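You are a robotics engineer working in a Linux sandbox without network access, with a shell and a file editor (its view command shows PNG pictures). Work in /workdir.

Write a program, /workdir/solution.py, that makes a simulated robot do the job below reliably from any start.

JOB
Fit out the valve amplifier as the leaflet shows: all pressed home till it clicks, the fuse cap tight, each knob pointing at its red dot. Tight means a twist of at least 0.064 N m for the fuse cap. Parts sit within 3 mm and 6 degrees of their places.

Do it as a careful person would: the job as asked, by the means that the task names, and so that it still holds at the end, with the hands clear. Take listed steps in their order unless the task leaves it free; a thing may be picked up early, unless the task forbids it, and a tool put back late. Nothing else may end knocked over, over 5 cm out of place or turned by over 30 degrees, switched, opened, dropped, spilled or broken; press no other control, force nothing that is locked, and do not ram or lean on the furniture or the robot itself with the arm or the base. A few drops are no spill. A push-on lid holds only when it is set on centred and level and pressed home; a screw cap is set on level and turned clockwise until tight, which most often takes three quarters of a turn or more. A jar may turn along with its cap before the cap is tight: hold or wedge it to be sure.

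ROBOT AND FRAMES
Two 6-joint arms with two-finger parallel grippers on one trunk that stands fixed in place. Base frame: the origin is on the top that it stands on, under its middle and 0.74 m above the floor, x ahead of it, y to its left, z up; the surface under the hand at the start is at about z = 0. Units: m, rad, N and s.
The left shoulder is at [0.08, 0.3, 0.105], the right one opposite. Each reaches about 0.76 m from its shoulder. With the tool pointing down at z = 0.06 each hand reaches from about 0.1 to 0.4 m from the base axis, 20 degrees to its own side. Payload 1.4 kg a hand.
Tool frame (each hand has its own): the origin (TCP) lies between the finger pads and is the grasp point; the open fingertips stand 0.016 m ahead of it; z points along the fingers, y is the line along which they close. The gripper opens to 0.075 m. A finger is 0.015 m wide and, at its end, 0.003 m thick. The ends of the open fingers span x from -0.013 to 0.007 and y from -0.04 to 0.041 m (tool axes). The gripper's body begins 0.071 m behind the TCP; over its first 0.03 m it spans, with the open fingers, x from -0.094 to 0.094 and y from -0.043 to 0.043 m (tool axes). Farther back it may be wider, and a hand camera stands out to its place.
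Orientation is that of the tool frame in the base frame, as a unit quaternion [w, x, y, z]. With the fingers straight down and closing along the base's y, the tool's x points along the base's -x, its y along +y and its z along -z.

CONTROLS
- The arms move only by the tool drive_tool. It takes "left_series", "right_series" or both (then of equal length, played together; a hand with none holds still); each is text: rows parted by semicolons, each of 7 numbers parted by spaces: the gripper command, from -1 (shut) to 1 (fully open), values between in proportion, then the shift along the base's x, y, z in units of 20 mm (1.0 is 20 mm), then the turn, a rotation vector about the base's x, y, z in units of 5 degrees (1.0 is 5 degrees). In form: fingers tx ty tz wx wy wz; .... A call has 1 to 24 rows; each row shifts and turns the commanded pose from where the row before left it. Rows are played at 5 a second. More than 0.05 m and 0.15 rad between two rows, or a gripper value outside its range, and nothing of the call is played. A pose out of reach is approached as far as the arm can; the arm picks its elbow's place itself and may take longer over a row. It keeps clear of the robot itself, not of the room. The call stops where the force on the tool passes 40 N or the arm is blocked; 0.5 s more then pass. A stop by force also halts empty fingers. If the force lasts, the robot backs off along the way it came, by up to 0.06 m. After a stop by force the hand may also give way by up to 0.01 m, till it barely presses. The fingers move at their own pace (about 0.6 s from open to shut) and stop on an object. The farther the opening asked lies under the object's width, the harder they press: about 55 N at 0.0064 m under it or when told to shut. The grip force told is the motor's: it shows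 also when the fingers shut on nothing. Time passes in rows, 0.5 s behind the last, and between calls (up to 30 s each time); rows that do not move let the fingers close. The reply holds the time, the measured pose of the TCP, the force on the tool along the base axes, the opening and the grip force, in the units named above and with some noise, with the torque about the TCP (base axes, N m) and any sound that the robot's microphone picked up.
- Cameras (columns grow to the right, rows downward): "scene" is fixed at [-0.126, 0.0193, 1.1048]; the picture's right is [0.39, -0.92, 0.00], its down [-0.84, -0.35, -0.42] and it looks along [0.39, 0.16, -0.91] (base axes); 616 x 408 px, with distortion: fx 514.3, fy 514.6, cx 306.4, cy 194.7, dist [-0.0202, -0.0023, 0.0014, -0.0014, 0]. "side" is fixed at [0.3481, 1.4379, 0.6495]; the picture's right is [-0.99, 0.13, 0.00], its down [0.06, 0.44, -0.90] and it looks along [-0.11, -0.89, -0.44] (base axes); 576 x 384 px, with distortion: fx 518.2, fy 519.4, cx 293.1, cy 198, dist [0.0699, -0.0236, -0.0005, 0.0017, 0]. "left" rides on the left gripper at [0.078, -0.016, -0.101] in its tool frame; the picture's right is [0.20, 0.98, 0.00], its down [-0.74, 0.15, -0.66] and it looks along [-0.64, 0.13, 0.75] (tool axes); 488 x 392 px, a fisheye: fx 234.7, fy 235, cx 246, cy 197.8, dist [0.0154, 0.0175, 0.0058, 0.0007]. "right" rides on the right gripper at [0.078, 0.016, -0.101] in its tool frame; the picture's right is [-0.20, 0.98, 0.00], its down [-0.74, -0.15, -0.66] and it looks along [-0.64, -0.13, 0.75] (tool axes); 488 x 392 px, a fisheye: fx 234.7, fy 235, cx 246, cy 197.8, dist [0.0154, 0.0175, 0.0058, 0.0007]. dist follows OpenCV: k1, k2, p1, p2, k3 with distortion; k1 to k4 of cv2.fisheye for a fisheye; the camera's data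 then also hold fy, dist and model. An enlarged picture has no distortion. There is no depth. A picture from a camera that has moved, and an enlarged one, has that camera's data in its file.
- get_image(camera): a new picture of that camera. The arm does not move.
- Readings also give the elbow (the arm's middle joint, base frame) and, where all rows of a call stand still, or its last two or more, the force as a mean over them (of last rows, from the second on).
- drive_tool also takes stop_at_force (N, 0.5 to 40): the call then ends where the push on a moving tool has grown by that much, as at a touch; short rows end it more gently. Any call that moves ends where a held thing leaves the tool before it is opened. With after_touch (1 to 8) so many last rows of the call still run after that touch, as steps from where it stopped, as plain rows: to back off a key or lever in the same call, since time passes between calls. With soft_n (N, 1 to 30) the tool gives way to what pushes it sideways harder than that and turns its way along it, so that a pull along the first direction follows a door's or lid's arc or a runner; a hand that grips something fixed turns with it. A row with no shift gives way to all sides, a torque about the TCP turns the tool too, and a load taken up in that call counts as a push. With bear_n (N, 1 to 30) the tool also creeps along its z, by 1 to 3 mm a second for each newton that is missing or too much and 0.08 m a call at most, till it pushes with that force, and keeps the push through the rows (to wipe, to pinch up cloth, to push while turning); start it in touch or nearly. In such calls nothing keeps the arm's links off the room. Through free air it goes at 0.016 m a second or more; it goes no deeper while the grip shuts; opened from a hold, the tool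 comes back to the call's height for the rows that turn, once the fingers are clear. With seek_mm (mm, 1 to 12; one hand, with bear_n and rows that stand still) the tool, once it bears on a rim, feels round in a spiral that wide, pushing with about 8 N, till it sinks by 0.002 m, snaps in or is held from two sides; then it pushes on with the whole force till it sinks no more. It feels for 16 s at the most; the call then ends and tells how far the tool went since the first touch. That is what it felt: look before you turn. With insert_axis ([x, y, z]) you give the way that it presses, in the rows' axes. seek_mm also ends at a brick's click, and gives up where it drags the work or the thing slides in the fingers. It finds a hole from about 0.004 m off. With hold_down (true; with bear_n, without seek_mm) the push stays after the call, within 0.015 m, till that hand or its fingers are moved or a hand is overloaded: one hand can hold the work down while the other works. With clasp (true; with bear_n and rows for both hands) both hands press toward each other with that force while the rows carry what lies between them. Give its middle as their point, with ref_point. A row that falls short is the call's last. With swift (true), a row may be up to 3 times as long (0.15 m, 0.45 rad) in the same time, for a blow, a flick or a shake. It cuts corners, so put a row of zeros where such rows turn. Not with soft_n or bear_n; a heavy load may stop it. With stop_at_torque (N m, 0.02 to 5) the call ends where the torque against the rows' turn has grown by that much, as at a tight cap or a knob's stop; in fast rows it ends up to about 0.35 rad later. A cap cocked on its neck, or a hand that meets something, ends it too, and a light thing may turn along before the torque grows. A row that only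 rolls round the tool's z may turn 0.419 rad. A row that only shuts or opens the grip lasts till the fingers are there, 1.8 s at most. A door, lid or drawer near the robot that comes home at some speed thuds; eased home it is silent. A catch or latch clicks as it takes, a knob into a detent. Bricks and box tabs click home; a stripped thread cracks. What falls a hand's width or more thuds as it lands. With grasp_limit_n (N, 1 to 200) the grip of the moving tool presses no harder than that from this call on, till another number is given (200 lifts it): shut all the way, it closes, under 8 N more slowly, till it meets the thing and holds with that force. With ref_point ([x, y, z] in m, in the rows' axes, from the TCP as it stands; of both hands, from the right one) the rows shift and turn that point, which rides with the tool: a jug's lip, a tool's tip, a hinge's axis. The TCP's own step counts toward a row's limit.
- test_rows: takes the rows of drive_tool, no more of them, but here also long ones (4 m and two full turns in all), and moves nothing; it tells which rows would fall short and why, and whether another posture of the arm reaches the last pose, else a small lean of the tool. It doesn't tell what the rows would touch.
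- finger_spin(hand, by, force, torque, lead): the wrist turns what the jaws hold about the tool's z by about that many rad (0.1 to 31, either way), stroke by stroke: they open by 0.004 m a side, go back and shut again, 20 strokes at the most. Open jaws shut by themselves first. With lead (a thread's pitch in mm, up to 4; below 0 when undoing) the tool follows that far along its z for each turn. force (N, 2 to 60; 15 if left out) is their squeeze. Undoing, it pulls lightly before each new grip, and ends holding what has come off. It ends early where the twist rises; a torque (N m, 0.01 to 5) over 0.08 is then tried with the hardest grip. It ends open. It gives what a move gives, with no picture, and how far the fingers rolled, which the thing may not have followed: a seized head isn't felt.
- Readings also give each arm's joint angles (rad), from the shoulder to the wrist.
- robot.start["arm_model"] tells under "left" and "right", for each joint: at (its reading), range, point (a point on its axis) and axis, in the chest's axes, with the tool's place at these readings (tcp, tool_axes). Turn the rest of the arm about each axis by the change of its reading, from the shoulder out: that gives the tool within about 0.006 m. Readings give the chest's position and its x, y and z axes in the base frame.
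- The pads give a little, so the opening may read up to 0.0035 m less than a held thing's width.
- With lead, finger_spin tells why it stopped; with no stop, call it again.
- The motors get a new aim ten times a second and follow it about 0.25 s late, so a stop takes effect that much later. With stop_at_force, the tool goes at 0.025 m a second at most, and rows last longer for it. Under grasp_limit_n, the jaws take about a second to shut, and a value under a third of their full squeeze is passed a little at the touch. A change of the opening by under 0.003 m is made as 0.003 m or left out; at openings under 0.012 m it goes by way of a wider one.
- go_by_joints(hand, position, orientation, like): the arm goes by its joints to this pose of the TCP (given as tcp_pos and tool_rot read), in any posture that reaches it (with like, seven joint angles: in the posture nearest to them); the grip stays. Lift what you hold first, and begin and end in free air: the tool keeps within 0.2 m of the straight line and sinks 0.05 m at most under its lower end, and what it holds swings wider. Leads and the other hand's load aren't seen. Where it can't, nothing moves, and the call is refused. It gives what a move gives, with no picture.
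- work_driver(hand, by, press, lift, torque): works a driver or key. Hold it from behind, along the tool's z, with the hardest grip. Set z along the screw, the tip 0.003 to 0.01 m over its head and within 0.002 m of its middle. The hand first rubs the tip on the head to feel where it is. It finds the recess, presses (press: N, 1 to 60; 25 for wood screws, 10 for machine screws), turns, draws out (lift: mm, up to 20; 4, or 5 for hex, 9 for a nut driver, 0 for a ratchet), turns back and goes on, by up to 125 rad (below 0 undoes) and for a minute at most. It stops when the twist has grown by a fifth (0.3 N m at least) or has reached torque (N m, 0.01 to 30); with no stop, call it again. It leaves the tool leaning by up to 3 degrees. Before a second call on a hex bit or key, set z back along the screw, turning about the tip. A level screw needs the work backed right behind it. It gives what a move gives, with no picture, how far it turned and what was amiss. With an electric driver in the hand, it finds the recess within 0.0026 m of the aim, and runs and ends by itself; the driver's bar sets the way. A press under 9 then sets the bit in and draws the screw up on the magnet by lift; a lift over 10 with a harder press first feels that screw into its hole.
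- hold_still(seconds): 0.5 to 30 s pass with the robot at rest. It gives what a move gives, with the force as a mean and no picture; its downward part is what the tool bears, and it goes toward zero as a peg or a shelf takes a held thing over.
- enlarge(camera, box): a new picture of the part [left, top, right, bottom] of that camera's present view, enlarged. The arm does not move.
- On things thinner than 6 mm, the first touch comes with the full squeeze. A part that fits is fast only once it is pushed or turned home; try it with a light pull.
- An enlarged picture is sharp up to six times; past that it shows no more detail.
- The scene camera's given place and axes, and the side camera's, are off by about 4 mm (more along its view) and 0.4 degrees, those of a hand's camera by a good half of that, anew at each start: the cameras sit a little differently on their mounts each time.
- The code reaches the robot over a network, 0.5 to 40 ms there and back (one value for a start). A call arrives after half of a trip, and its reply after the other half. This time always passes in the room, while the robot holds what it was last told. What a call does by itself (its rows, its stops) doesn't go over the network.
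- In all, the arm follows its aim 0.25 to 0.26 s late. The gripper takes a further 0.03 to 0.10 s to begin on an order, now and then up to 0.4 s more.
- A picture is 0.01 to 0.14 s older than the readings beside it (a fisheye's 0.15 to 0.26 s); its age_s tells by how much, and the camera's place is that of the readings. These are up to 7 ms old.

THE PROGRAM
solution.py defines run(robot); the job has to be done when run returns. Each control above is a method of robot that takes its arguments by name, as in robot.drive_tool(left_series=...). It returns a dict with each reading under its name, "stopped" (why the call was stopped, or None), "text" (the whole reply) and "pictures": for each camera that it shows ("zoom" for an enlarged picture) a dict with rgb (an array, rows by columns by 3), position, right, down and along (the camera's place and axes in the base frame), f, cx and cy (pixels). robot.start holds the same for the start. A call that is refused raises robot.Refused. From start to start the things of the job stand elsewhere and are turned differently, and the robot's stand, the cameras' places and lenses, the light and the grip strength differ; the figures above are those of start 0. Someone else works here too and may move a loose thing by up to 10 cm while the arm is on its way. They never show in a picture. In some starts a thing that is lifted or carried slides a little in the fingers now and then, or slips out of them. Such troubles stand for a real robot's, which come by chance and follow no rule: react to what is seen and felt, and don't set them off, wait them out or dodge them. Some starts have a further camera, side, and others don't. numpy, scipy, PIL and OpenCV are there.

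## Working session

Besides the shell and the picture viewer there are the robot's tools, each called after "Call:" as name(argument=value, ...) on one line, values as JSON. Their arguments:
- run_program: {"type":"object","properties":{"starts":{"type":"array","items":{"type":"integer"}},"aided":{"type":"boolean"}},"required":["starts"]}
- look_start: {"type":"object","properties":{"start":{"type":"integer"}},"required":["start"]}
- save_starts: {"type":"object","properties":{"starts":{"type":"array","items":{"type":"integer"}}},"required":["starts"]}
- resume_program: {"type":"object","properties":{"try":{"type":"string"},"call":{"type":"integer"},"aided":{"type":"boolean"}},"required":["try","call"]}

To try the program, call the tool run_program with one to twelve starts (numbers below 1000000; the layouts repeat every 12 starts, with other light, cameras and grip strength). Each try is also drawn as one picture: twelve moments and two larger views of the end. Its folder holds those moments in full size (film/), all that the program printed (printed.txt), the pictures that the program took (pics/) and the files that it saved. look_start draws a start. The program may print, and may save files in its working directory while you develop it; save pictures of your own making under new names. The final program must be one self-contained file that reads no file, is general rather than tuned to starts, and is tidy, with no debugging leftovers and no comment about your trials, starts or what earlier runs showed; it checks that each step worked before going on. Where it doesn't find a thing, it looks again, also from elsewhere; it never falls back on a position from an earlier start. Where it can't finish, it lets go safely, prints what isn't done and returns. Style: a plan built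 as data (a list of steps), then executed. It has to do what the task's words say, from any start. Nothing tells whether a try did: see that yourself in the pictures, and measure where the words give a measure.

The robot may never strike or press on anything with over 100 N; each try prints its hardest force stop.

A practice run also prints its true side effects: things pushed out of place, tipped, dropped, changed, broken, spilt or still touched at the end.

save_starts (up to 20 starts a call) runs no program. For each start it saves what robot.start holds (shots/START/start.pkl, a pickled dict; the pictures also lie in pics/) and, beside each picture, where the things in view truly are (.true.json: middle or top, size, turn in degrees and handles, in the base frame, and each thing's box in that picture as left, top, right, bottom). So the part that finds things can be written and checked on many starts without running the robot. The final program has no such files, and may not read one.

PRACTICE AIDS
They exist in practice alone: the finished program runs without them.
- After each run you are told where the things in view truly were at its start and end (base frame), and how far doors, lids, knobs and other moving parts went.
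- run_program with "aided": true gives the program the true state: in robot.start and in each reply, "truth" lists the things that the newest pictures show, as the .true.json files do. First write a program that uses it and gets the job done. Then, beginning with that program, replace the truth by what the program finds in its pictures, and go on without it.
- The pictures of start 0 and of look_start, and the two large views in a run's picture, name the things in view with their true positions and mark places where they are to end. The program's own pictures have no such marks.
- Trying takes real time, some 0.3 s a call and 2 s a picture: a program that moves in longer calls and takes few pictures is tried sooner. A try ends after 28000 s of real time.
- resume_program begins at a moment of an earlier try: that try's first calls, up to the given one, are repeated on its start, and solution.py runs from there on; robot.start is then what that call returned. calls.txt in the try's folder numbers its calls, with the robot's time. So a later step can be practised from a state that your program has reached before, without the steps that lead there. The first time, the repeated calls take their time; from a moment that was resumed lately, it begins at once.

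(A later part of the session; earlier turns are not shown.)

```bash
cd /workdir && cat src/h_job.py
```

```text
# ---------------------------------------------------------------- finding things

View = namedtuple("View", "camera picture eye arm")
Find = namedtuple("Find", "likeness view close pose rest")
LOOSE = spread_of((5, 5, 7), (2, 2, 3))
BENCH_AREA = np.array([(0.05, -0.75), (0.5, 0.75)])


def around(point, reach):
    return np.array([point[:2] - reach, point[:2] + reach])


def overlap(a, b):
    return np.array([np.maximum(a[0], b[0]), np.minimum(a[1], b[1])])


class Scout:
    """The robot as it moves its arms about and looks for things."""

    def __init__(self, robot):
        self.robot, self.belief = robot, Belief()
        self.arms = [Arm(robot, side, self.belief) for side in ("left", "right")]
        self.bench, self.doubts = Bench(self.belief), [BOARD, BLOCK]

    def travel(self, arm, goal):
        held = [np.pad(skin(part.kind, part.pose), ((0, 0), (0, 1))) for part in self.bench.parts_on(arm)]
        balls = np.concatenate([hand_balls(max(arm.opening, arm.width)), *held])
        for _ in range(3):
            arm.glide(*route(arm, goal, balls, self.bench.obstacles(arm)))
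            if abs(arm.q - goal).max() < 0.12:
                return
        raise Failure(f"the {arm.side} arm does not get there")

    def park(self, but=None):
        for arm in self.arms:
            if arm is not but and abs(arm.q - arm.parked).max() > 0.15:
                self.travel(arm, arm.parked)

    def vantage(self, spot):
        """Takes a hand to where it looks down on a spot from well above, and gives that arm."""
        options, R = [(np.inf, None, None)], pointing(YAWS[:, None], np.arange(-45, 31, 15) * DEG).reshape(-1, 3, 3)
        ring = spot + 0.08 * turn(2, YAWS)[:, 0]
        for arm, far, across, down in itertools.product(self.arms, (0.27, 0.34), (-0.4, 0, 0.4), (-0.5, -0.25)):
            sight = unit(arm.mount[:3, :3] @ (across, down, 1))
            tools = frame(R, spot - R @ (arm.mount[:3, 3] + sight * far))
            steep = -tools[:, 2, :3] @ sight
            cost = rate(arm, tools, [0], OPEN, self.bench.obstacles(arm), ring) + 3 * norm(spot - arm.base)
            cost += np.where((tools[:, 2, 3] > 0.14) & (steep > 0.7), abs(across) - 5 * far - 2 * down - 3 * steep, np.inf)
            options.append((cost.min(), arm, arm.posture_for(tools[np.argmin(cost)])))
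        cost, arm, posture = min(options, key=lambda option: option[0])
        if np.isfinite(cost):
            self.park(but=arm)
            if not self.bench.parts_on(arm):
                arm.opening = OPEN
            self.travel(arm, posture)
            arm.wait()
            return arm

    def fixed_views(self, area):
        self.park()
        for name in ("scene", "side"):
            if name in self.robot.start["pictures"]:
                camera = Camera(self.robot, name)
                picture = camera.wide()
                yield View(camera, picture, picture.pose, None), area

    def hand_views(self, area):
        """Views from above that cover an area, from its middle outward."""
        middle, counts = area.mean(0), np.maximum(np.round((area[1] - area[0]) / 0.32 - 0.5), 0)
        spots = middle + 0.16 * np.array(list(itertools.product(*[np.arange(-n, n + 1) for n in counts])))
        spots = np.unique(np.minimum(spots, (0.34, np.inf)), axis=0)
        for spot in spots[np.argsort(norm(spots - middle))]:
            arm = self.vantage(np.r_[spot, 0])
            if arm:
                picture = arm.camera.wide()
                self.bench.take_bearings(arm, picture)
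                yield View(arm.camera, picture, arm.eye, arm), overlap(area, around(spot, 0.3))

    def search(self, view, shape, options, but):
        """The best likeness of a shape in a view. The options are (rest, area, yaws, whether a pose is possible)."""
        back, covers = inv(view.eye), self.bench.covers(view.eye, view.arm, but)
        large = np.ptp(shape.creases[:, 0], axis=0).max() > 0.15
        hints = [(score, flat(*place), rest, possible) for rest, area, yaws, possible in options for score, *place
                 in scan(view.picture, view.eye, shape, rest, area, yaws, 2.5 if large else 1.6)]
        tried = []
        for _, place, rest, possible in sorted(hints, key=lambda hint: -hint[0]):
            pose = place @ rest
            if len(tried) < 30 and possible(pose) and all(
                    norm(pose[:3, 3] - other[:3, 3]) > 0.008 or norm(pose[:3, :3] - other[:3, :3]).max() > 0.25
                    for other in (done @ its_rest for _, done, its_rest in tried)):
                fit = settle([view.picture], shape, back @ pose, back @ pose, LOOSE, covers, (2.5, 1.6, 1.0, 0.8))
                tried.append((likeness(view.picture, shape, fit.pose, covers), place, rest))
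        tried.sort(key=lambda hint: -hint[0])
        best, looked = Find(0.0, view, None, None, None), []
        for clear, place, rest in tried:
            if len(looked) < 3 and clear > 0.7 * tried[0][0] and all(norm(place[:3, 3] - p) > 0.02 for p in looked):
                looked.append(place[:3, 3])
                close = view.camera.close_up(view.picture, apply(back @ place @ rest, 1.2 * shape.creases[:, 0]), 370)
                for quarter in range(4):
                    pose = fit_shape([close], shape, back @ place @ flat(0, 0, quarter * np.pi / 2) @ rest, LOOSE, covers).pose
                    best = max(best, Find(likeness(close, shape, pose, covers), view, close, pose, rest), key=lambda f: f[0])
        return best

    def learn(self, body, find):
        """Takes a found body's place into the belief."""
        view = find.view
        place = place_of(view.eye @ find.pose @ inv(body.rest))
        if view.arm and body is not LEAFLET:
            self.bench.add(body, place, (0.03, 0.03, 8 * DEG))
            self.bench.sight(view.arm, body, [view.picture, find.close], start=find.pose)
        else:
            far = norm(find.pose[:3, 3])
            doubt = (0.003 + 0.006 * far) * far / view.eye[2, 3]
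            self.bench.add(body, place, (doubt, doubt, 1.5 * DEG))

    def free(self, points, but):
        return all(shape.gaps(apply(inv(pose), points)).min() > 0 for shape, pose in self.bench.solids(but))

    def locate(self, body, area):
        """Looks for a large body with the fixed cameras, then with the hands'. Tells whether it was found."""
        def possible(pose):
            return self.free(apply(pose, [(x, y, -0.005) for x in (-0.05, 0, 0.05) for y in (-0.06, 0, 0.06)]), but)

        but = [body, TABLE] + [other for other in self.bench.bodies if other.clear is None]
        for view, part_of_area in itertools.chain(self.fixed_views(area), self.hand_views(area)):
            find = self.search(view, self.bench.dressed(body), [(body.rest, part_of_area, YAWS, possible)], but)
            if find.likeness > body.clear:
                self.learn(body, find)
                return True
        return False

    def look_over(self, body):
        """Looks at a stand from above. Finds it anew if it has been moved, and notes which parts are gone from it."""
        for enough in (0.33, 0.25):
            spot = self.bench.pose(body)[:3, 3]
            arm = self.vantage(spot)
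            wide = arm and arm.camera.wide()
            if arm and self.bench.sight(arm, body, [wide], enough=enough):
                break
            if not self.locate(body, around(spot, 0.16)):
                raise Failure(f"the {body.name} is nowhere to be seen")
        else:
            raise Failure(f"the {body.name} can't be seen from above")
        for part in self.bench.parts_on(body):
            if not part.fitted:
                close = arm.camera.close_up(wide, skin(part.kind, inv(arm.eye) @ self.bench.pose_of(part)))
                if not self.bench.gauge(arm, part, [close])[0]:
                    self.bench.lose(part)

    def rests(self, part_kind, area):
        """Where and how a loose part may stand or lie within an area, as options for a search."""
        def borne(level):
            def possible(pose):
                points = apply(pose, np.outer(np.array([0.15, 0.5, 0.85]) * part_kind.high, UP))
                return self.free(points, []) and not self.free(np.r_[points[1, :2], level - 0.002][None], [])
            return possible

        options = []
        for body in (TABLE, *STANDS):
            level, region = body.rest[2, 3], area
            if body is not TABLE:
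                points = apply(self.bench.pose(body), body.shape.creases[:, 0])[:, :2]
                region = overlap(area, (points.min(0), points.max(0)))
            options.append((above(lying(part_kind), level), region, YAWS, borne(level)))
            if part_kind.low == 0 or body is BLOCK:
                options.append((shift(0, 0, level), region, YAWS[:1], borne(level)))
        return options

    def hunt(self, part):
        """Looks for a lost part from several sides, first near where it was, then farther off."""
        for reach in (0.2, 0.36):
            for view, area in self.hand_views(around(part.pose[:3, 3], reach)):
                find = self.search(view, part.kind.shape, self.rests(part.kind, area), [])
                if find.likeness > (0.18 if part.kind.low else 0.25):
                    if part.kind is KNOB and tilt_of(find.rest) < 0.1:
                        find = find._replace(pose=find.pose @ flat(0, 0, pointer_turn(find.close, find.pose)))
                    self.bench.single_out(part, np.zeros(3), find.rest, np.ones(3))
                    return self.learn(part.parent, find)
        raise Failure(f"the {part.kind.name} is nowhere to be seen")

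    def survey(self):
        """Lifts the arms out of the way, gauges the hands' cameras and finds what stands on the table."""
        for arm in self.arms:
            arm.glide(np.r_[arm.q[0], 0, 1.45, 1.45, 0, 0])
            for opening in (0.045, OPEN):
                arm.set_opening(opening)
                arm.wait()
                arm.find_mount()
            arm.glide(arm.parked)
        for body in STANDS:
            if not self.locate(body, BENCH_AREA):
                raise Failure(f"the {body.name} is nowhere to be seen")
        self.locate(LEAFLET, np.array([(0.4, -0.75), (0.7, 0.75)]))


# ---------------------------------------------------------------- handling parts

# Where a part is to go. It first meets something at the height entry above there, and has to find
# its way in at the height catch, unless it is within lead of the axis. It may take about this force.
Place = namedtuple("Place", "parent pose entry catch lead force cost", defaults=(0.0, 0.0, 0.0, 0.0, 0.0))
Way = namedtuple("Way", "cost arm part grasp place setting")
PLAY = 0.014
APPROACH = 0.06
LIGHT = 2.0
HARDEST_GRIP = 200
STROKE = 5
IN_HAND = spread_of((1.2, 0.3, 1.2), (0.4, 2, 0.4))
SLID = spread_of((5, 0.3, 5), (0.4, 8, 0.4))


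def stands(pose):
    return tilt_of(pose) < 30 * DEG


def from_above(grasp):
    return tilt_of(grasp) > 142 * DEG


def grasps(part_kind, upright):
    """The tool's poses on a part that are worth trying, each of them to be turned about its axis."""
    if upright:
        return frame(pointing(0, np.arange(-30, 31, 10) * DEG), (0, 0, part_kind.hold))
    R = pointing(0, np.r_[-120:-40:5, 45:125:5] * DEG)
    heights = (min(0.9 * part_kind.high, part_kind.hold + 0.006), 0.33 * part_kind.high)
    return np.concatenate([frame(R, (0, 0, z)) for z in heights]) @ shift(0, 0, min(part_kind.radius - 0.0197, 0))


def opening_for(part_kind, upright):
    return (part_kind.width if upright else 2 * part_kind.radius) + PLAY


def clear_top(part_kind, pose):
    """How far the hand must rise from its hold for the fingertips to stand well above the part."""
    return 0.028 + (part_kind.high - part_kind.hold if stands(pose) else part_kind.radius)


def centred(pose):
    """A held part's pose, moved into the plane midway between the fingers."""
    return frame(swing(pose[:3, 2], unit(pose[:3, 2] * (1, 0, 1))) @ pose[:3, :3], pose[:3, 3] * (1, 0, 1))


class Handler(Scout):
    """The robot as it picks parts up and sets them down."""

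    def choose(self, parts, places):
        """The best arm, part, grasp, place and setting-down there; None if there is none."""
        bench, best = self.bench, Way(np.inf, *[None] * 5)
        for arm, part in itertools.product(self.arms, parts):
            if part.parent in self.arms and part.parent is not arm:
                continue
            pose, solids = bench.pose_of(part), bench.obstacles(arm, [part])
            holds = inv(part.pose)[None] if part.parent is arm else grasps(part.kind, stands(pose))
            opening = opening_for(part.kind, from_above(holds[0]))
            holds = frame(turn(2, YAWS))[:, None] @ holds
            if part.parent is arm:
                taking = np.where(YAWS == 0, 0, np.inf)[:, None]
            else:
                top = clear_top(part.kind, pose)
                taking = rate(arm, pose @ holds.reshape(-1, 4, 4), (0, top / 2, top), opening, solids,
                              bench.landmarks(part.parent)).reshape(holds.shape[:2])
                taking += 3 * np.arccos(-(pose @ holds)[..., 2, 2].clip(-1, 1)) ** 2
            for place in places if np.isfinite(taking).any() else ():
                goal, setting = bench.pose_of(place), np.full(taking.shape, np.inf)
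                fixed = part.kind is KNOB or not stands(goal)
                worth = np.isfinite(taking) if fixed else np.isfinite(taking).any(0) & np.ones(taking.shape, bool)
                lifts = (0, place.entry, max(place.entry + 0.015, clear_top(part.kind, goal)))
                setting[worth] = rate(arm, goal @ holds[worth], lifts, opening, solids,
                                      None if place.parent is TABLE else bench.landmarks(place.parent), place.force)
                cost = taking[:, None] + setting[None] + place.cost
                if fixed:
                    cost[~np.eye(len(YAWS), dtype=bool)] = np.inf
                i, j, k = np.unravel_index(np.argmin(cost), cost.shape)
                if cost[i, j, k] < best.cost:
                    best = Way(cost[i, j, k], arm, part, holds[i, k], place, holds[j, k])
        return best if best.arm else None

    def approach(self, arm, tool):
        """Goes to about APPROACH above a tool pose, from where the hand can see whether the way down is free."""
        self.park(but=arm)
        postures = [arm.posture_for(above(tool, share * APPROACH)) for share in (1.0, 0.7, 0.4, 0.0)]
        posture = next((q for q in postures if slack(q) > -0.12), None)
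        if posture is None:
            raise Failure("a pose is out of reach")
        self.travel(arm, posture.clip(LOWEST + 0.04, HIGHEST - 0.04))

    def pictures(self, arm, part):
        """A wide picture and a close one of a part."""
        arm.wait()
        wide = arm.camera.wide()
        return [wide, arm.camera.close_up(wide, skin(part.kind, inv(arm.eye) @ self.bench.pose_of(part)))]

    def confirm(self, arm, body, pictures, but=()):
        if body is TABLE:
            self.bench.take_bearings(arm, pictures[0])
        elif not self.bench.sight(arm, body, pictures, but):
            self.doubts.append(body)
            raise Failure(f"the {body.name} is not where it was")

    def see_loose(self, arm, part):
        """Finds the part that is about to be taken."""
        bench, pictures = self.bench, self.pictures(arm, part)
        if part.parent in STANDS:
            self.confirm(arm, part.parent, pictures, [part])
            pose = bench.pose_of(part)
            bench.single_out(part, place_of(pose), shift(0, 0, pose[2, 3]), (1.5 * MM, 1.5 * MM, 2 * DEG))
        else:
            bench.take_bearings(arm, pictures[0])
            self.belief.loosen(self.belief.index[part.parent.name], (0.5 * MM, 0.5 * MM, DEG))
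        if part.kind is KNOB and stands(part.parent.rest):
            turned = pointer_turn(pictures[1], inv(arm.eye) @ bench.pose_of(part))
            self.belief.mean[self.belief.index[part.parent.name][2]] += turned * (abs(turned) > 15 * DEG)
        if not bench.sight(arm, part.parent, pictures[::-1]):
            bench.lose(part)
            self.doubts.append(min(STANDS, key=lambda body: norm(bench.pose(body)[:3, 3] - part.pose[:3, 3])))
            raise Failure(f"the {part.kind.name} is not where it was")

    def take(self, way, places):
        arm, part, bench = way.arm, way.part, self.bench
        top = clear_top(part.kind, bench.pose_of(part))
        arm.opening = opening_for(part.kind, from_above(way.grasp))
        self.approach(arm, above(bench.pose_of(part) @ way.grasp, top))
        self.see_loose(arm, part)
        way = self.choose([part], places)
        if way is None or way.arm is not arm:
            return
        self.travel(arm, arm.posture_for(above(bench.pose_of(part) @ way.grasp, top + 0.004)))
        for height in (top - 0.008, 0.002, 0):
            self.see_loose(arm, part)
            arm.reach(above(bench.pose_of(part) @ way.grasp, height))
        arm.set_opening(0, grasp_limit_n=HARDEST_GRIP)
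        arm.wait(2)
        if not part.kind.width - 0.0045 < arm.width < 2 * part.kind.radius + 0.002:
            arm.set_opening(opening_for(part.kind, False))
            raise Failure(f"the fingers missed the {part.kind.name}")
        bench.move(part, arm, centred(inv(arm.tool) @ bench.pose_of(part)))
        arm.rise(0.015, pace=0.005)
        arm.rise(max(top - 0.015, 0.02))

    def check_grip(self, arm):
        """Tells whether the arm still has its part; if not, the part counts as lost from here."""
        part = self.bench.parts_on(arm)[0]
        if arm.width < part.kind.width - 0.0045:
            self.bench.lose(part)
        return part.parent is arm

    def watch(self, way):
        """Finds the place and the held part in one view."""
        arm, part = way.arm, way.part
        pictures = self.pictures(arm, part)
        if not self.check_grip(arm):
            raise Failure(f"the {part.kind.name} slipped out")
        self.confirm(arm, way.place.parent, pictures)
        prior, covers = centred(part.pose), self.bench.covers(arm.eye, arm, [part, *self.bench.bodies])
        carry, fits = carry_spread(inv(prior)), []
        for spread in (IN_HAND, SLID):
            spread = carry @ spread @ carry.T + spread_of((0, 0, 0), (0, 0, 4))
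            fits.append(fit_shape(pictures[::-1], part.kind.shape, inv(arm.mount) @ prior, spread, covers))
        fit = fits[1] if fits[1].share > fits[0].share + 0.06 else fits[0]
        if fit.share > 0.3:
            part.pose = arm.mount @ fit.pose

    def aim(self, way, height, turned=0.0):
        """The tool pose that has the held part on its place's axis at this height."""
        goal, part = above(self.bench.pose_of(way.place), height) @ flat(0, 0, turned), way.part
        if part.kind is KNOB:
            return goal @ inv(part.pose)
        R = (goal @ way.setting)[:3, :3]
        R = swing(R @ part.pose[:3, 2], goal[:3, 2]) @ R
        return frame(R, goal[:3, 3] - R @ part.pose[:3, 3])

    def offset(self, way):
        """How far the part's foot is from its place."""
        return self.bench.pose_of(way.part)[:3, 3] - self.bench.pose_of(way.place)[:3, 3]

    def bring(self, part, places):
        """Carries a held part to just above the best of the places and gives the way chosen."""
        for first in (True, False):
            way = self.choose([part], places)
            if way is None:
                raise Failure(f"the {part.kind.name} can't be set down as it is held")
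            if first:
                self.approach(way.arm, self.aim(way, way.place.entry + 0.015))
            else:
                self.travel(way.arm, way.arm.posture_for(self.aim(way, way.place.entry + 0.015)))
            self.watch(way)
        way.arm.reach(self.aim(way, way.place.entry + 0.005))
        self.watch(way)
        if way.place.catch < way.place.entry:
            way.arm.reach(self.aim(way, way.place.entry + 0.002))
            way.arm.slide(self.aim(way, way.place.catch + 0.006), pace=0.004)
            self.watch(way)
        way.arm.reach(self.aim(way, way.place.catch + 0.003))
        return way

    def push(self, way, force, trim=0.0, stir=0.0):
        """Aims the held part at its place's axis, as deep as it is now, and pushes it down with this force.

        A share (trim) of what it is off is made up for good; stir is the radius of a spiral that closes on the axis.
        Gives how far it sank.
        """
        off = self.offset(way)
        tool = self.aim(way, off[2])
        spiral = [shift(*(stir * k / 20 * np.array([np.cos(k), np.sin(k), 0]))) @ tool for k in range(20, 0, -1)]
        way.arm.lean((spiral if stir else []) + [tool], force, -trim * off * (1, 1, 0))
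        return off[2] - self.offset(way)[2]

    def sink(self, way):
        """Lets the held part down until it bears lightly on something."""
        rests = 0
        while rests < 2 and self.offset(way)[2] > -0.006:
            sunk = self.push(way, LIGHT + 0.5 * rests, trim=0.5 * (rests == 0))
            rests = 0 if sunk > 0.7 * MM else rests + 1

    def enter(self, way):
        """Lets the held part down onto its place and feels round, pressing lightly, until it is in."""
        for count, stir in enumerate((0, 3, 4, 4, 5, 5, 6, 3, 4, 5, 6)):
            if stir and count % 2 == 0:
                self.watch(way)
            if stir:
                self.push(way, LIGHT, trim=0.7, stir=stir * MM)
            self.sink(way)
            off = self.offset(way)
            if not way.place.catch or off[2] < way.place.catch - 1.7 * MM or norm(off[:2]) < way.place.lead:
                return
        raise Failure(f"the {way.part.kind.name} does not go in")

    def release(self, way):
        """Takes the load off the part, lets go of it where it is meant to be and lifts the hand clear."""
        arm, part, place = way.arm, way.part, way.place
        arm.relax()
        arm.set_opening(opening_for(part.kind, from_above(way.setting)))
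        arm.wait()
        if place.parent is TABLE:
            spot = place_of(self.bench.pose_of(part) @ inv(lying(part.kind)))
            self.bench.single_out(part, spot, lying(part.kind), (8 * MM, 8 * MM, 5 * DEG))
        else:
            self.bench.move(part, place.parent, place.pose)
        arm.rise(clear_top(part.kind, self.bench.pose_of(part)))

    def homes(self, part):
        """The free places in the stock where a part can stand."""
        places = [Place(body, shift(*np.array(spot) * MM), *[-part.kind.low - spot[2] * MM] * 2, lead=MM)
                  for other, body, *spot in STOCK if other is part.kind or other.low == part.kind.low < 0]
        return [place for place in places if self.free(apply(self.bench.pose_of(place), [(0, 0, 0.016)]), [part])]

    def beds(self, part):
        """Places on the table nearby where a part would lie so that it can be taken for standing up."""
        start, places = self.bench.pose_of(part)[:3, 3], []
        arm = min(self.arms, key=lambda arm: norm(start - arm.base))
        solids, top = self.bench.obstacles(arm, [part]), 0.028 + part.kind.radius
        slanted = [hold for hold in grasps(part.kind, False) if -0.55 < hold[2, 2] < -0.4]
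        holds = (frame(turn(2, YAWS[::12]))[:, None] @ slanted).reshape(-1, 4, 4)
        room = np.array(list(itertools.product((-0.025, 0.025), (-0.025, 0.025), (0,))))
        for turned in np.arange(-80, 81, 20) * DEG:
            found = []
            for step in np.array(list(itertools.product(np.arange(-3, 4) * 0.035, repeat=2))):
                spot = start[:2] + step
                pose = flat(*spot, np.arctan2(*(arm.base[:2] - spot)[::-1]) + turned) @ lying(part.kind)
                if self.free((skin(part.kind, pose)[:, None] + room).reshape(-1, 3), [part, TABLE]):
                    cost = rate(arm, pose @ holds, (0, top), opening_for(part.kind, False), solids).min()
                    found.append(Place(TABLE, pose, cost=cost + 5 * norm(step)))
            places += sorted(found, key=lambda place: place.cost)[:3]
        return places
```

```bash
cd /workdir && cat src/i_work.py
```

```text
# ---------------------------------------------------------------- the job

STRONGEST_PUSH = 37
THREAD = 4.5 * MM
PITCH = 1.5 * MM
TIGHT = 0.064
RUNNING_GRIP = 35


class Fitter(Handler):
    """The robot as it fits the amplifier out."""

    def press(self, way):
        """Pushes a part in, harder and harder, until it clicks."""
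        if way.part.kind is KNOB:
            for _ in range(2):
                self.watch(way)
                self.push(way, LIGHT)
        force = LIGHT
        while not way.arm.clicked and force < STRONGEST_PUSH:
            force = min(force + 2, STRONGEST_PUSH)
            try:
                self.push(way, force)
            except Failure:
                break
        self.push(way, force / 2)
        if not way.arm.clicked:
            raise Failure(f"the {way.part.kind.name} does not click home")

    def drop_in(self, way):
        """Sees to it that a part that slides in freely is all the way down."""
        for force in (4, 7, 10, 5):
            self.push(way, force)
        if self.offset(way)[2] > 0.003:
            raise Failure(f"the {way.part.kind.name} does not go down")

    def regrip(self, way, height, force):
        """Lets go of the cap, turns the hand back and takes hold again."""
        arm = way.arm
        arm.relax()
        arm.set_opening(way.part.kind.width + 0.01)
        arm.reach(self.aim(way, height), tries=2)
        self.confirm(arm, CHASSIS, [arm.camera.wide()])
        arm.reach(self.aim(way, height), tries=2)
        arm.set_opening(0, grasp_limit_n=force)
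        arm.wait(3)

    def screw(self, way):
        """Turns the cap clockwise, stroke by stroke, until it stops, and then draws it tight."""
        arm, idle, height = way.arm, [], THREAD
        arm.set_opening(0, grasp_limit_n=RUNNING_GRIP)
        for stroke in range(1, 25):
            arm.lean([self.aim(way, height, -k * 5 * DEG) for k in range(3 * STROKE + 1)], LIGHT)
            torque = arm.mean_torque(5)
            height = max(THREAD - PITCH * stroke * STROKE / len(YAWS), 0)
            if stroke > 4 and torque > np.mean(idle) + 0.05:
                self.regrip(way, height, HARDEST_GRIP)
                for angle in np.arange(1, 9) * DEG:
                    arm.lean([self.aim(way, height, -angle)], LIGHT)
                    if arm.mean_torque(8) > np.mean(idle) + TIGHT + 0.04:
                        return
            else:
                idle.append(torque)
            self.regrip(way, height, RUNNING_GRIP)
        raise Failure("the fuse cap does not get tight")

    def inspect(self, way):
        """Checks that the part sits at its place, now that the hand has let go."""
        arm, part = way.arm, way.part
        pictures = self.pictures(arm, part)
        self.confirm(arm, CHASSIS, pictures, [part])
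        there, miss = self.bench.gauge(arm, part, pictures)
        if not there:
            self.bench.lose(part)
            raise Failure(f"the {part.kind.name} is not at its place")
        if norm(miss[:3]) > 2.8 * MM or norm(miss[3:6 if part.kind is KNOB else 5]) > 4.5 * DEG:
            part.pose = part.pose @ nudge(miss)
            raise Failure(f"the {part.kind.name} does not sit right")

    def fit(self, part, step):
        way = self.bring(part, [step.place])
        way.arm.clicked = False
        self.enter(way)
        step.finish(self, way)
        self.release(way)
        self.inspect(way)
        part.fitted = True

    def put_down(self, part):
        """Stands a held part in the stock or, where its hold doesn't allow that, lays it on the table."""
        places = self.homes(part)
        way = self.bring(part, places if self.choose([part], places) else self.beds(part))
        self.enter(way)
        self.release(way)

    def fetch(self, parts, step):
        """Takes the handiest part: one that stands for fitting, else one that lies for standing it up."""
        upright = [part for part in parts if stands(self.bench.pose_of(part))]
        places = [step.place] if upright else self.homes(parts[0])
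        way = self.choose(upright or parts[:1], places)
        if not upright and (way is None or way.cost > 12):
            places = self.beds(parts[0])
            way = self.choose(parts[:1], places)
        if way is None:
            raise Failure(f"the {step.kind.name} can't be reached")
        self.take(way, places)

    def advance(self, step):
        """Makes the next move that the step calls for."""
        bench = self.bench
        lost = bench.parts_on(None)
        held = [part for part in bench.parts if part.parent in self.arms]
        if self.doubts:
            self.look_over(self.doubts[0])
            del self.doubts[0]
        elif held and from_above(inv(held[0].pose)):
            self.fit(held[0], step)
        elif held:
            self.put_down(held[0])
        elif lost:
            self.hunt(lost[0])
        else:
            self.fetch([part for part in bench.parts if part.kind is step.kind and not part.fitted], step)

    def back_off(self):
        """After a mishap, takes the load off each hand and lifts it clear, with whatever it still holds."""
        for arm in self.arms:
            if arm.tool[2, 3] < 0.22:
                arm.relax()
                if not (self.bench.parts_on(arm) and self.check_grip(arm)):
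                    arm.set_opening(max(arm.opening, arm.width + PLAY))
                arm.rise(0.07, pace=0.005)

    def carry_out(self, step):
        """Works at a step until one more part is fitted, and tells whether it is."""
        fitted, mishaps = sum(part.fitted for part in self.bench.parts), 0
        for _ in range(30):
            try:
                if mishaps and self.stuck:
                    self.back_off()
                self.stuck = False
                self.advance(step)
            except (Failure, self.robot.Refused) as trouble:
                print(f"{step.label}: {trouble}")
                mishaps, self.stuck = mishaps + 1, True
            if sum(part.fitted for part in self.bench.parts) > fitted or mishaps > 7:
                break
        return sum(part.fitted for part in self.bench.parts) > fitted

    def withdraw(self):
        """Puts down whatever is still held and takes both arms out of the way."""
        for _ in range(3):
            try:
                for arm in self.arms:
                    for part in self.bench.parts_on(arm):
                        self.back_off()
                        self.put_down(part)
                return self.park()
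            except (Failure, self.robot.Refused) as trouble:
                print(trouble)


def seat(spot, level, entry, catch=None, lead=0.0, force=30):
    """A place on the chassis, given in mm."""
    return Place(CHASSIS, shift(*np.array([*spot, level]) * MM), entry * MM, (catch or entry) * MM, lead * MM, force)


Step = namedtuple("Step", "label kind place finish")
PLAN = [
    Step("rectifier valve", RECTIFIER, seat(OCTAL_SOCKETS[2], 11.05, 10, lead=0.8), Fitter.press),
    Step("middle output valve", OUTPUT, seat(OCTAL_SOCKETS[1], 11.05, 10, lead=0.8), Fitter.press),
    Step("left output valve", OUTPUT, seat(OCTAL_SOCKETS[0], 11.05, 10, lead=0.8), Fitter.press),
    Step("inner preamp valve", PREAMP, seat(NOVAL_SOCKETS[1], 11.34, 7, lead=0.8), Fitter.press),
    Step("outer preamp valve", PREAMP, seat(NOVAL_SOCKETS[0], 11.34, 7, lead=0.8), Fitter.press),
    Step("inner shield", SHIELD, seat(NOVAL_SOCKETS[1], 1.7, 60, catch=9.6), Fitter.press),
    Step("outer shield", SHIELD, seat(NOVAL_SOCKETS[0], 1.7, 60, catch=9.6), Fitter.press),
    Step("fuse", FUSE, seat(FUSE_HOLDER, 2.2, 18.2, force=6), Fitter.drop_in),
    Step("fuse cap", CAP, seat(FUSE_HOLDER, 18, 2.4, force=3), Fitter.screw),
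    Step("pilot lens", LENS, seat(LAMP, 2.65, 8.4), Fitter.press),
    Step("left knob", KNOB, seat(SHAFTS[0], 2.64, 11), Fitter.press),
    Step("middle knob", KNOB, seat(SHAFTS[1], 2.64, 11), Fitter.press),
    Step("right knob", KNOB, seat(SHAFTS[2], 2.64, 11), Fitter.press),
]


def run(robot):
    fitter, remaining = Fitter(robot), list(PLAN)
    try:
        fitter.survey()
        while remaining and fitter.carry_out(remaining[0]):
            del remaining[0]
    except (Failure, robot.Refused) as trouble:
        print(trouble)
    fitter.withdraw()
    print("Not done: " + ", ".join(step.label for step in remaining) if remaining else "The amplifier is fitted out.")
```

```bash
cd /workdir && cat src/d_models.py src/g_bench.py
```

```text
# ---------------------------------------------------------------- the kit and the hand, in mm

DECK = 56.9
TRAY = 20.0
OCTAL_SOCKETS = [(-56, 48), (0, 48), (56, 48)]
NOVAL_SOCKETS = [(-132, -35), (-82, -14)]
SHAFTS = [(-40, -52), (15, -52), (70, -52)]
FUSE_HOLDER = (100, -12)
LAMP = (135, -52)


def chassis_shape():
    s = Shape().prism(rectangle(-169.9, 169.9, -89.8, 89.8), -DECK, -2.4, step=6, foot=False)
    for x, y in OCTAL_SOCKETS:
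        s.lathe(x, y, [(15.44, 0), (15.44, 11.05), (10.7, 11.05), (10.7, 0), (0, 0)], smooth=(3,))
    for x, y in NOVAL_SOCKETS:
        s.lathe(x, y, [(16.03, 0), (16.03, 1.7), (11.28, 1.7), (11.28, 11.34), (6.96, 11.34), (6.96, 2.4), (0, 2.4)],
                smooth=(0,))
    for x, y in SHAFTS:
        s.prism(polygon(x, y, 7.14, 6, np.pi / 6), 0, 2.64, step=2.4, foot=False)
        s.lathe(x, y, [(2.8, 2.64), (2.8, 13.7), (0, 13.7)]).ring(x, y + 19.5, 3.02, 0)
    s.lathe(*FUSE_HOLDER, [(10.42, 0), (10.42, 2.67), (6.14, 2.67), (6.14, 20.4), (3.57, 20.4), (3.57, 5)], smooth=(5,))
    s.prism(polygon(*LAMP, 10.15, 6, np.pi / 6), 0, 2.65, step=2.5, foot=False)
    s.lathe(*LAMP, [(4.7, 2.65), (4.7, 11), (0, 11)])
    for x, y in itertools.product((-160, 160), (5, -80)):
        s.ring(x, y, 2.57, 0.65)
    for x in (-128, 128):
        s.prism(rectangle(x - 34.9, x + 34.9, 35.3, 68.6), 0, 57).box(x - 28, x + 28, 22, 84, 0, 53)
    return s


def tray_shape(half_width, holes):
    s = Shape().prism(rectangle(-half_width, half_width, -90, 90), -TRAY, 0, step=3)
    for x, y, r in holes:
        s.ring(x, y, r, 0)
    return s


def easel_shape():
    """The leaflet's sheet, with its dark view from above, leaning on its stand."""
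    def on_sheet(outline):
        return [(x, -96 + 0.523 * up, 14 + 0.852 * up) for x, up in outline]

    sheet, face = on_sheet(rectangle(-210, 210, 0, 297)), np.array([0, -0.852, 0.523])
    s = Shape().hull(sheet + [(x, y, 0) for x in (-210, 210) for y in (-96, 97)])
    for outline, step in ((sheet, 14), (on_sheet(rectangle(36, 164, 11, 77.5)), 4)):
        for a, b in zip(outline, np.roll(outline, 1, 0)):
            s.line(a, b, face, face, step=step)
    return s


def valve_shape(base, glass, plate, mica, levels, getter):
    low, high = levels
    s = Shape().lathe(0, 0, base).lathe(0, 0, glass, smooth=range(9), solid=False)
    s.lathe(0, 0, [(plate, low), (plate, high - 0.3)], smooth=(1,)).ring(0, 0, mica, low)
    return s.lathe(0, 0, [(mica, high - 0.3), (mica, high), (0, high)], smooth=(0,)).lathe(0, 0, getter)


def knob_shape():
    s = Shape().lathe(0, 0, [(13.54, 0), (13.54, 3.2), (11.3, 3.2), (11.1, 15.8), (9.86, 17.7), (0, 17.7)], smooth=(3,))
    return s.prism(rectangle(-1.12, 1.12, 0, 11.45), 4, 17.85, step=0.8, foot=False, solid=False)


def fuse_shape():
    s = Shape().lathe(0, 0, [(3.14, 0), (3.14, 6), (2.96, 6)])
    return s.lathe(0, 0, [(2.96, 6), (2.96, 26)], smooth=(0, 1)).lathe(0, 0, [(3.14, 26), (3.14, 32), (0, 32)])


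# A kind of part, upright about its foot: its bulk, the TCP's height on it and its width there.
Kind = namedtuple("Kind", "name shape radius low high hold width")


def kind(name, shape, *sizes):
    return Kind(name, shape, *(np.array(sizes) * MM))


OUTPUT = kind("output valve", valve_shape(
    [(15.7, 0), (15.7, 17.9), (0, 17.9)], [(14.94, 17.9), (14.94, 64.3), (10.7, 72.7), (0, 75.5)],
    7.28, 9.78, (26.85, 56.7), [(13.38, 63.05), (11, 72.15), (0, 72.15)]), 15.7, -10, 75.5, 42, 30)
RECTIFIER = kind("rectifier valve", valve_shape(
    [(15.8, 0), (15.8, 17.8), (0, 17.8)], [(14.64, 17.8), (18.65, 47.7), (13.2, 61.2), (13.2, 71.8), (9.3, 79.5), (0, 82)],
    7.3, 9.79, (26.96, 56.6), [(11.63, 71.16), (8.5, 78.05), (0, 78.05)]), 18.7, -10, 82, 76.5, 27)
PREAMP = kind("preamp valve", valve_shape(
    [(10.1, 0), (10.1, 2.65), (0, 2.65)], [(10.34, 2), (10.34, 39.5), (6, 45.5), (1.3, 50.3)],
    5.05, 6.76, (10.97, 31.3), [(9.3, 38.07), (5.37, 44), (0, 44)]), 10.4, -7, 50.3, 27, 20.7)
SHIELD = kind("valve shield", Shape().lathe(0, 0, [(13.77, 0), (13.77, 62), (12.53, 64.2), (5.76, 64.2)], smooth=(1,)),
              13.8, 0, 64.2, 38, 27.5)
FUSE = kind("fuse", fuse_shape(), 3.2, 0, 32, 36, 6.3)
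CAP = kind("fuse cap", Shape().lathe(0, 0, [(10.1, 0), (10.1, 22.85), (8.82, 25.08), (0, 25.08)], smooth=(1,)),
           10.2, 0, 25.1, 25, 20)
LENS = kind("pilot lens", Shape().lathe(0, 0, [(8.68, 0), (8.68, 10.2), (6.45, 15.5), (0, 17)], smooth=(1, 2)),
            8.7, 0, 17, 18.5, 17.4)
KNOB = kind("knob", knob_shape(), 13.6, 0, 17.9, 21.5, 22.4)

# A thing that rests on the table: rest leads from its place there to its shape, and a search
# takes it for found at a likeness of clear.
Body = namedtuple("Body", "name shape rest clear")
TABLE = Body("table", Shape().box(-2000, 2000, -2000, 2000, -100, 0).post(0, 0, 45, 0, 900)
             .post(60, 300, 55, 0, 150).post(60, -300, 55, 0, 150), frame(), None)
CHASSIS = Body("chassis", chassis_shape(), shift(0, 0, DECK * MM), 0.22)
BLOCK = Body("valve block", tray_shape(65, [(-35, -60, 11.14), (-35, 60, 11.14), (35, 0, 11.14)]),
             shift(0, 0, TRAY * MM), 0.18)
BOARD = Body("parts board", tray_shape(85, [(0, 0, 4.25)]), shift(0, 0, TRAY * MM), 0.26)
LEAFLET = Body("leaflet", easel_shape(), frame(), 0.4)
STANDS = (CHASSIS, BOARD, BLOCK)
STOCK = ([(OUTPUT, BLOCK, -35, y, 0) for y in (-60, 60)] + [(RECTIFIER, BLOCK, 35, 0, 0)]
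         + [(PREAMP, BLOCK, 35, y, 0) for y in (-65, 65)] + [(SHIELD, BOARD, x, 62, 0) for x in (-58, 58)]
         + [(FUSE, BOARD, 0, 0, -12), (CAP, BOARD, 58, 0, 0), (LENS, BOARD, -58, 0, 0)]
         + [(KNOB, BOARD, x, -62, 0) for x in (-58, 0, 58)])

FINGER = np.array([(16, -6, 5, 3.0), (12, -7.7, 5.8, 3.6), (-15.7, -29, 5.9, 8.4), (-33, -43, 7, 17),
                   (-50, -92, 8, 24), (-70, -92, 8, 24)])


def bulk(part_kind):
    return Shape().post(0, 0, part_kind.radius / MM, part_kind.low / MM, part_kind.high / MM)


def lying(part_kind):
    """The pose of a part that lies along x, with its middle over the origin."""
    return frame(turn(1, 90 * DEG), (-(part_kind.low + part_kind.high) / 2, 0, part_kind.radius))


def hand_shape(width):
    """The fingers' outline as the hand's camera sees it, and their solids."""
    s = Shape().box(-94, 8, -43, 43, -101, -62)
    for side in (-1, 1):
        def at(x, thick, z):
            return x, side * (width / MM / 2 + thick), z
        front, inner = (1, 0, 0), (0, -side, 0)
        s.line(at(-7.73, 0, 12), at(-39.51, 0, -30), inner, inner, step=2)
        s.line(at(-6, 0, 13.67), at(0, 0, 14.69), inner, inner, step=0.6)
        s.line(at(5.76, 3.77, 10), at(5.86, 8.4, -15.74), front, front, step=1)
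        s.line(at(4.55, 0.4, 16.62), at(4.55, 2.4, 16.62), front, front, step=0.25)
    return s


def hand_solid(width):
    s = Shape().box(-94, 8, -43, 43, -101, -62)
    for side, pair in itertools.product((-1, 1), zip(FINGER, FINGER[1:])):
        s.hull([(x, side * (width / MM / 2 + t), z) for z, back, front, thick in pair
                for x in (back, front) for t in (0, thick)])
    return s


def hand_balls(width):
    """Balls (x, y, z, r; m) that line the hand."""
    balls = [(x, y, z, 6) for x in np.linspace(-88, 2, 7) for y in np.linspace(-37, 37, 6) for z in (-68, -95)]
    balls += [(85, y, -110, 19) for y in (-17, 17)] + [(35, 0, -115, 14), (-44, 0, -125, 32), (-44, 0, -170, 36)]
    for z in (16, 11, 5, -2, -9, -16, -24, -33, -42, -50, -60):
        back, front, thick = (np.interp(-z, -FINGER[:, 0], FINGER[:, k]) for k in (1, 2, 3))
        balls += [(x, side * (width / MM / 2 + t), z, 0) for side in (-1, 1) for t in (0, thick)
                  for x in np.linspace(back, front, 3 + int((front - back) / 14))]
    return np.array(balls) * MM


def skin(part_kind, pose):
    """Points all round a part."""
    r, levels = part_kind.radius, np.linspace(part_kind.low, part_kind.high, 7)
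    return apply(pose, [(r * np.cos(a), r * np.sin(a), z) for a in np.arange(8) * np.pi / 4 for z in levels])


def camera_mount(side):
    k = 1 if side == "left" else -1
    axes = np.c_[(0.2031 * k, 0.9792, 0), (-0.7381, 0.153 * k, -0.657), (-0.6433, 0.1335 * k, 0.7539)]
    return frame(Rotation.from_matrix(axes).as_matrix(), (0.078, -0.0165 * k, -0.1007))


# ---------------------------------------------------------------- what stands on the table

class Part:
    """A part of the kit. Its pose is given on its parent: a body, an arm's tool, or (when lost) the base."""

    def __init__(self, part_kind, parent, pose):
        self.kind, self.parent, self.pose, self.fitted = part_kind, parent, pose, False


class Bench:
    """What is known of the things on the table."""

    def __init__(self, belief):
        self.belief, self.bodies = belief, []
        self.parts = [Part(part_kind, body, shift(*np.array(place) * MM)) for part_kind, body, *place in STOCK]
        self.add(TABLE, np.zeros(3), np.zeros(3))

    def add(self, body, place, sizes):
        self.bodies = [other for other in self.bodies if other is not body] + [body]
        self.belief.set(body.name, place, sizes)

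    def move(self, part, parent, pose):
        if part.parent in self.bodies and part.parent not in STANDS:
            self.bodies.remove(part.parent)
        part.parent, part.pose = parent, pose

    def single_out(self, part, place, rest, sizes):
        """Makes a part a body of its own, whose place is learnt by itself."""
        self.move(part, Body(f"{part.kind.name} {self.parts.index(part)}", Shape(), rest, None), frame())
        self.add(part.parent, place, sizes)

    def pose(self, body):
        if isinstance(body, Arm):
            return body.tool
        return frame() if body is None else flat(*self.belief[body.name]) @ body.rest

    def pose_of(self, thing):
        return self.pose(thing.parent) @ thing.pose

    def parts_on(self, parent, but=()):
        return [part for part in self.parts if part.parent is parent and part not in but]

    def dressed(self, body, but=()):
        """A body with its loose parts; the fitted ones and those left out only hide what is behind them."""
        shape = Shape().add(body.shape, frame())
        for part in self.parts_on(body):
            shape.add(bulk(part.kind) if part.fitted or part in but else part.kind.shape, part.pose)
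        return shape

    def landmarks(self, body):
        points = self.dressed(body).creases[:, 0]
        return apply(self.pose(body), points[::max(len(points) // 150, 1)])

    def solids(self, but=()):
        """The bodies with the bulk of their parts, as (shape, pose)."""
        found = []
        for body in self.bodies:
            shape = Shape().add(body.shape, frame())
            for part in self.parts_on(body, but):
                shape.add(bulk(part.kind), part.pose)
            if body not in but and (len(shape.tubes) or shape.hulls):
                found.append((shape, self.pose(body)))
        return found

    def obstacles(self, arm, but=()):
        return self.solids(but) + [(Shape().post(60, -300 * arm.sign, 65, 0, 450), frame())]

    def covers(self, eye, arm=None, but=()):
        """What may hide things from a camera, as (shape, pose in the camera's frame, margin)."""
        found = [(shape, inv(eye) @ pose, 1.5 * MM) for shape, pose in self.solids([TABLE, *but])]
        if arm:
            found.append((hand_solid(arm.width), inv(arm.mount), MM))
            found += [(bulk(part.kind), inv(arm.mount) @ part.pose, MM) for part in self.parts_on(arm, but)]
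        return found

    def sight(self, arm, body, pictures, but=(), start=None, enough=0.33):
        """Finds a body with its parts in a hand's pictures, and learns from it where body and hand are."""
        def model(error, place):
            return inv(true_tool(arm.base, arm.q, error) @ arm.mount) @ flat(*place) @ body.rest

        names = [arm.side, body.name]
        prior, _, spread = self.belief.expect(model, names)
        fit = fit_shape(pictures, self.dressed(body, but), prior, spread, self.covers(arm.eye, arm, [body]), start)
        seen = fit.share > enough and fit.count > (100 if body in STANDS else 20)
        if seen:
            self.belief.correct(model, names, fit.pose, fit.spread)
        return seen

    def gauge(self, arm, part, pictures):
        """Whether a part may be at the place where it is thought to be, and by what motion it is off."""
        prior, covers = inv(arm.eye) @ self.pose_of(part), self.covers(arm.eye, arm, [part])
        fit = fit_shape(pictures[::-1], part.kind.shape, prior, spread_of((1.2, 1.2, 1.2), (1.5, 1.5, 4)), covers)
        hidden = visible_edges(pictures[-1], part.kind.shape, fit.pose, covers).share < 0.4
        return hidden or fit.share > 0.27, twist(inv(prior) @ fit.pose)

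    def lose(self, part):
        self.move(part, None, self.pose_of(part))

    def take_bearings(self, arm, picture):
        """Learns where the hand is from whichever large body it sees best."""
        views = [(outlook(arm, arm.tool[None], self.landmarks(body))[0] - norm(self.pose(body)[:3, 3] - arm.tool[:3, 3]),
                  body) for body in STANDS if body in self.bodies]
        for view, body in sorted(views, key=lambda pair: -pair[0]):
            if view > 0.15 and self.sight(arm, body, [picture]):
                break


# ---------------------------------------------------------------- choosing poses and ways

def clearances(arm, postures, balls, solids):
    """For each posture and each solid, the least distance from the hand and forearm to it."""
    if len(postures) > 100:
        return np.concatenate([clearances(arm, some, balls, solids) for some in np.array_split(postures, 2)])
    frames = chain(arm.base, postures)
    tools = arm.tool_at(postures)
    points = np.einsum("nij,pj->npi", tools[:, :3, :3], balls[:, :3]) + tools[:, None, :3, 3]
    elbow, wrist, knuckle = (F[:, :3, 3] for F in frames[2:5])
    links = np.stack([knuckle, wrist, (2 * wrist + elbow) / 3, (wrist + 2 * elbow) / 3], 1)
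    points, radii = np.concatenate([points, links], 1), np.r_[balls[:, 3], [0.055] * 4]
    return np.concatenate([(shape.gaps(apply(inv(pose), points.reshape(-1, 3))).reshape(-1, *points.shape[:2])
                            - radii).min(2) for shape, pose in solids]).T


def crowding(gaps, wanted):
    return (np.maximum(1 - gaps / wanted, 0) ** 2).sum(-1)


HIGH_POSTURES = [(-0.2, 1.35, 1.45), (-0.7, 1.7, 1.45), (-0.5, 1.0, 1.45)]


def route(arm, goal, balls, solids):
    """Postures that lead to goal: as short a way as keeps well off everything."""
    def raised(q, high, share):
        return np.r_[q[0], q[1:4] + share * (np.array(high) - q[1:4]), q[4:]]

    ways = [[goal]]
    for high, share in itertools.product(HIGH_POSTURES, (0.35, 0.7, 1.0)):
        ways.append([raised(arm.q, high, share), raised(goal, high, share), goal])
    best, least = None, np.inf
    for way in ways:
        legs = list(zip([arm.q, *way], way))
        length = sum(abs(b - a).max() for a, b in legs)
        if length < least:
            path = np.concatenate([np.linspace(a, b, int(abs(b - a).max() / 0.05) + 2) for a, b in legs])
            gaps = clearances(arm, path, balls, solids)
            cost = length + 3 * crowding(gaps, 0.03).sum()
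            if cost < least and (gaps > np.minimum(3 * MM, gaps[[0, -1]].min(0) - MM)).all():
                best, least = way, cost
    if best is None:
        raise Failure("no free way")
    return best


def outlook(arm, tools, points):
    """How well the camera sees these points beside the fingers, from 0 to about 1, for each tool pose."""
    local = np.einsum("nji,npj->npi", tools[:, :3, :3], points - tools[:, None, :3, 3])
    rays = unit(local - arm.mount[:3, 3])
    across, down, ahead = np.moveaxis(rays @ arm.mount[:3, :3], -1, 0)
    tips = arm.mount[:3, 3] + rays * (0.11 / np.maximum(rays[..., 2:], 0.05))
    free = (tips[..., 0] > 0.008) | ((abs(tips[..., 1]) > 0.04) & (tips[..., 0] > -0.05))
    return np.sqrt((free & (abs(across) < 0.75) & (abs(down) < 0.66) & (ahead > 0)).mean(1))


def rate(arm, tools, lifts, opening, solids, landmarks=None, force=0.0):
    """A cost for working at each tool pose and these heights above it; infinite where it can't be done."""
    postures = np.stack([arm.posture_for(above(tools, lift)) for lift in lifts], 1)
    cost, good = np.full(len(tools), np.inf), np.flatnonzero(slack(postures).min(1) > 0.03)
    if len(good):
        postures = postures[good]
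        asked = np.concatenate([postures, pushing(postures[:, :1], force)], 1)
        room, inner = slack(asked).min(1), self_gap(arm.base, asked).min(1)
        gaps = clearances(arm, postures.reshape(-1, 6), hand_balls(opening), solids)
        gaps = gaps.reshape(len(good), len(lifts), -1).min(1)
        cost[good] = (4 * crowding(gaps, 0.016) + 3 * crowding(room[:, None], 0.2) + 10 * crowding(inner[:, None], 0.03)
                      + 0.1 * postures[:, 0, 5] ** 2 + 0.3 * np.maximum(postures[:, 0, 1] - 0.5, 0)
                      + sum(3 * np.exp(-(norm(postures[:, 0] - q) / 0.5) ** 2) for q in arm.shunned)
                      + np.where((gaps.min(1) < MM) | (room < 0) | (inner < 0), np.inf, 0))
        if landmarks is not None:
            cost[good] += 1.5 * (1 - outlook(arm, tools[good], landmarks))
    return cost
```

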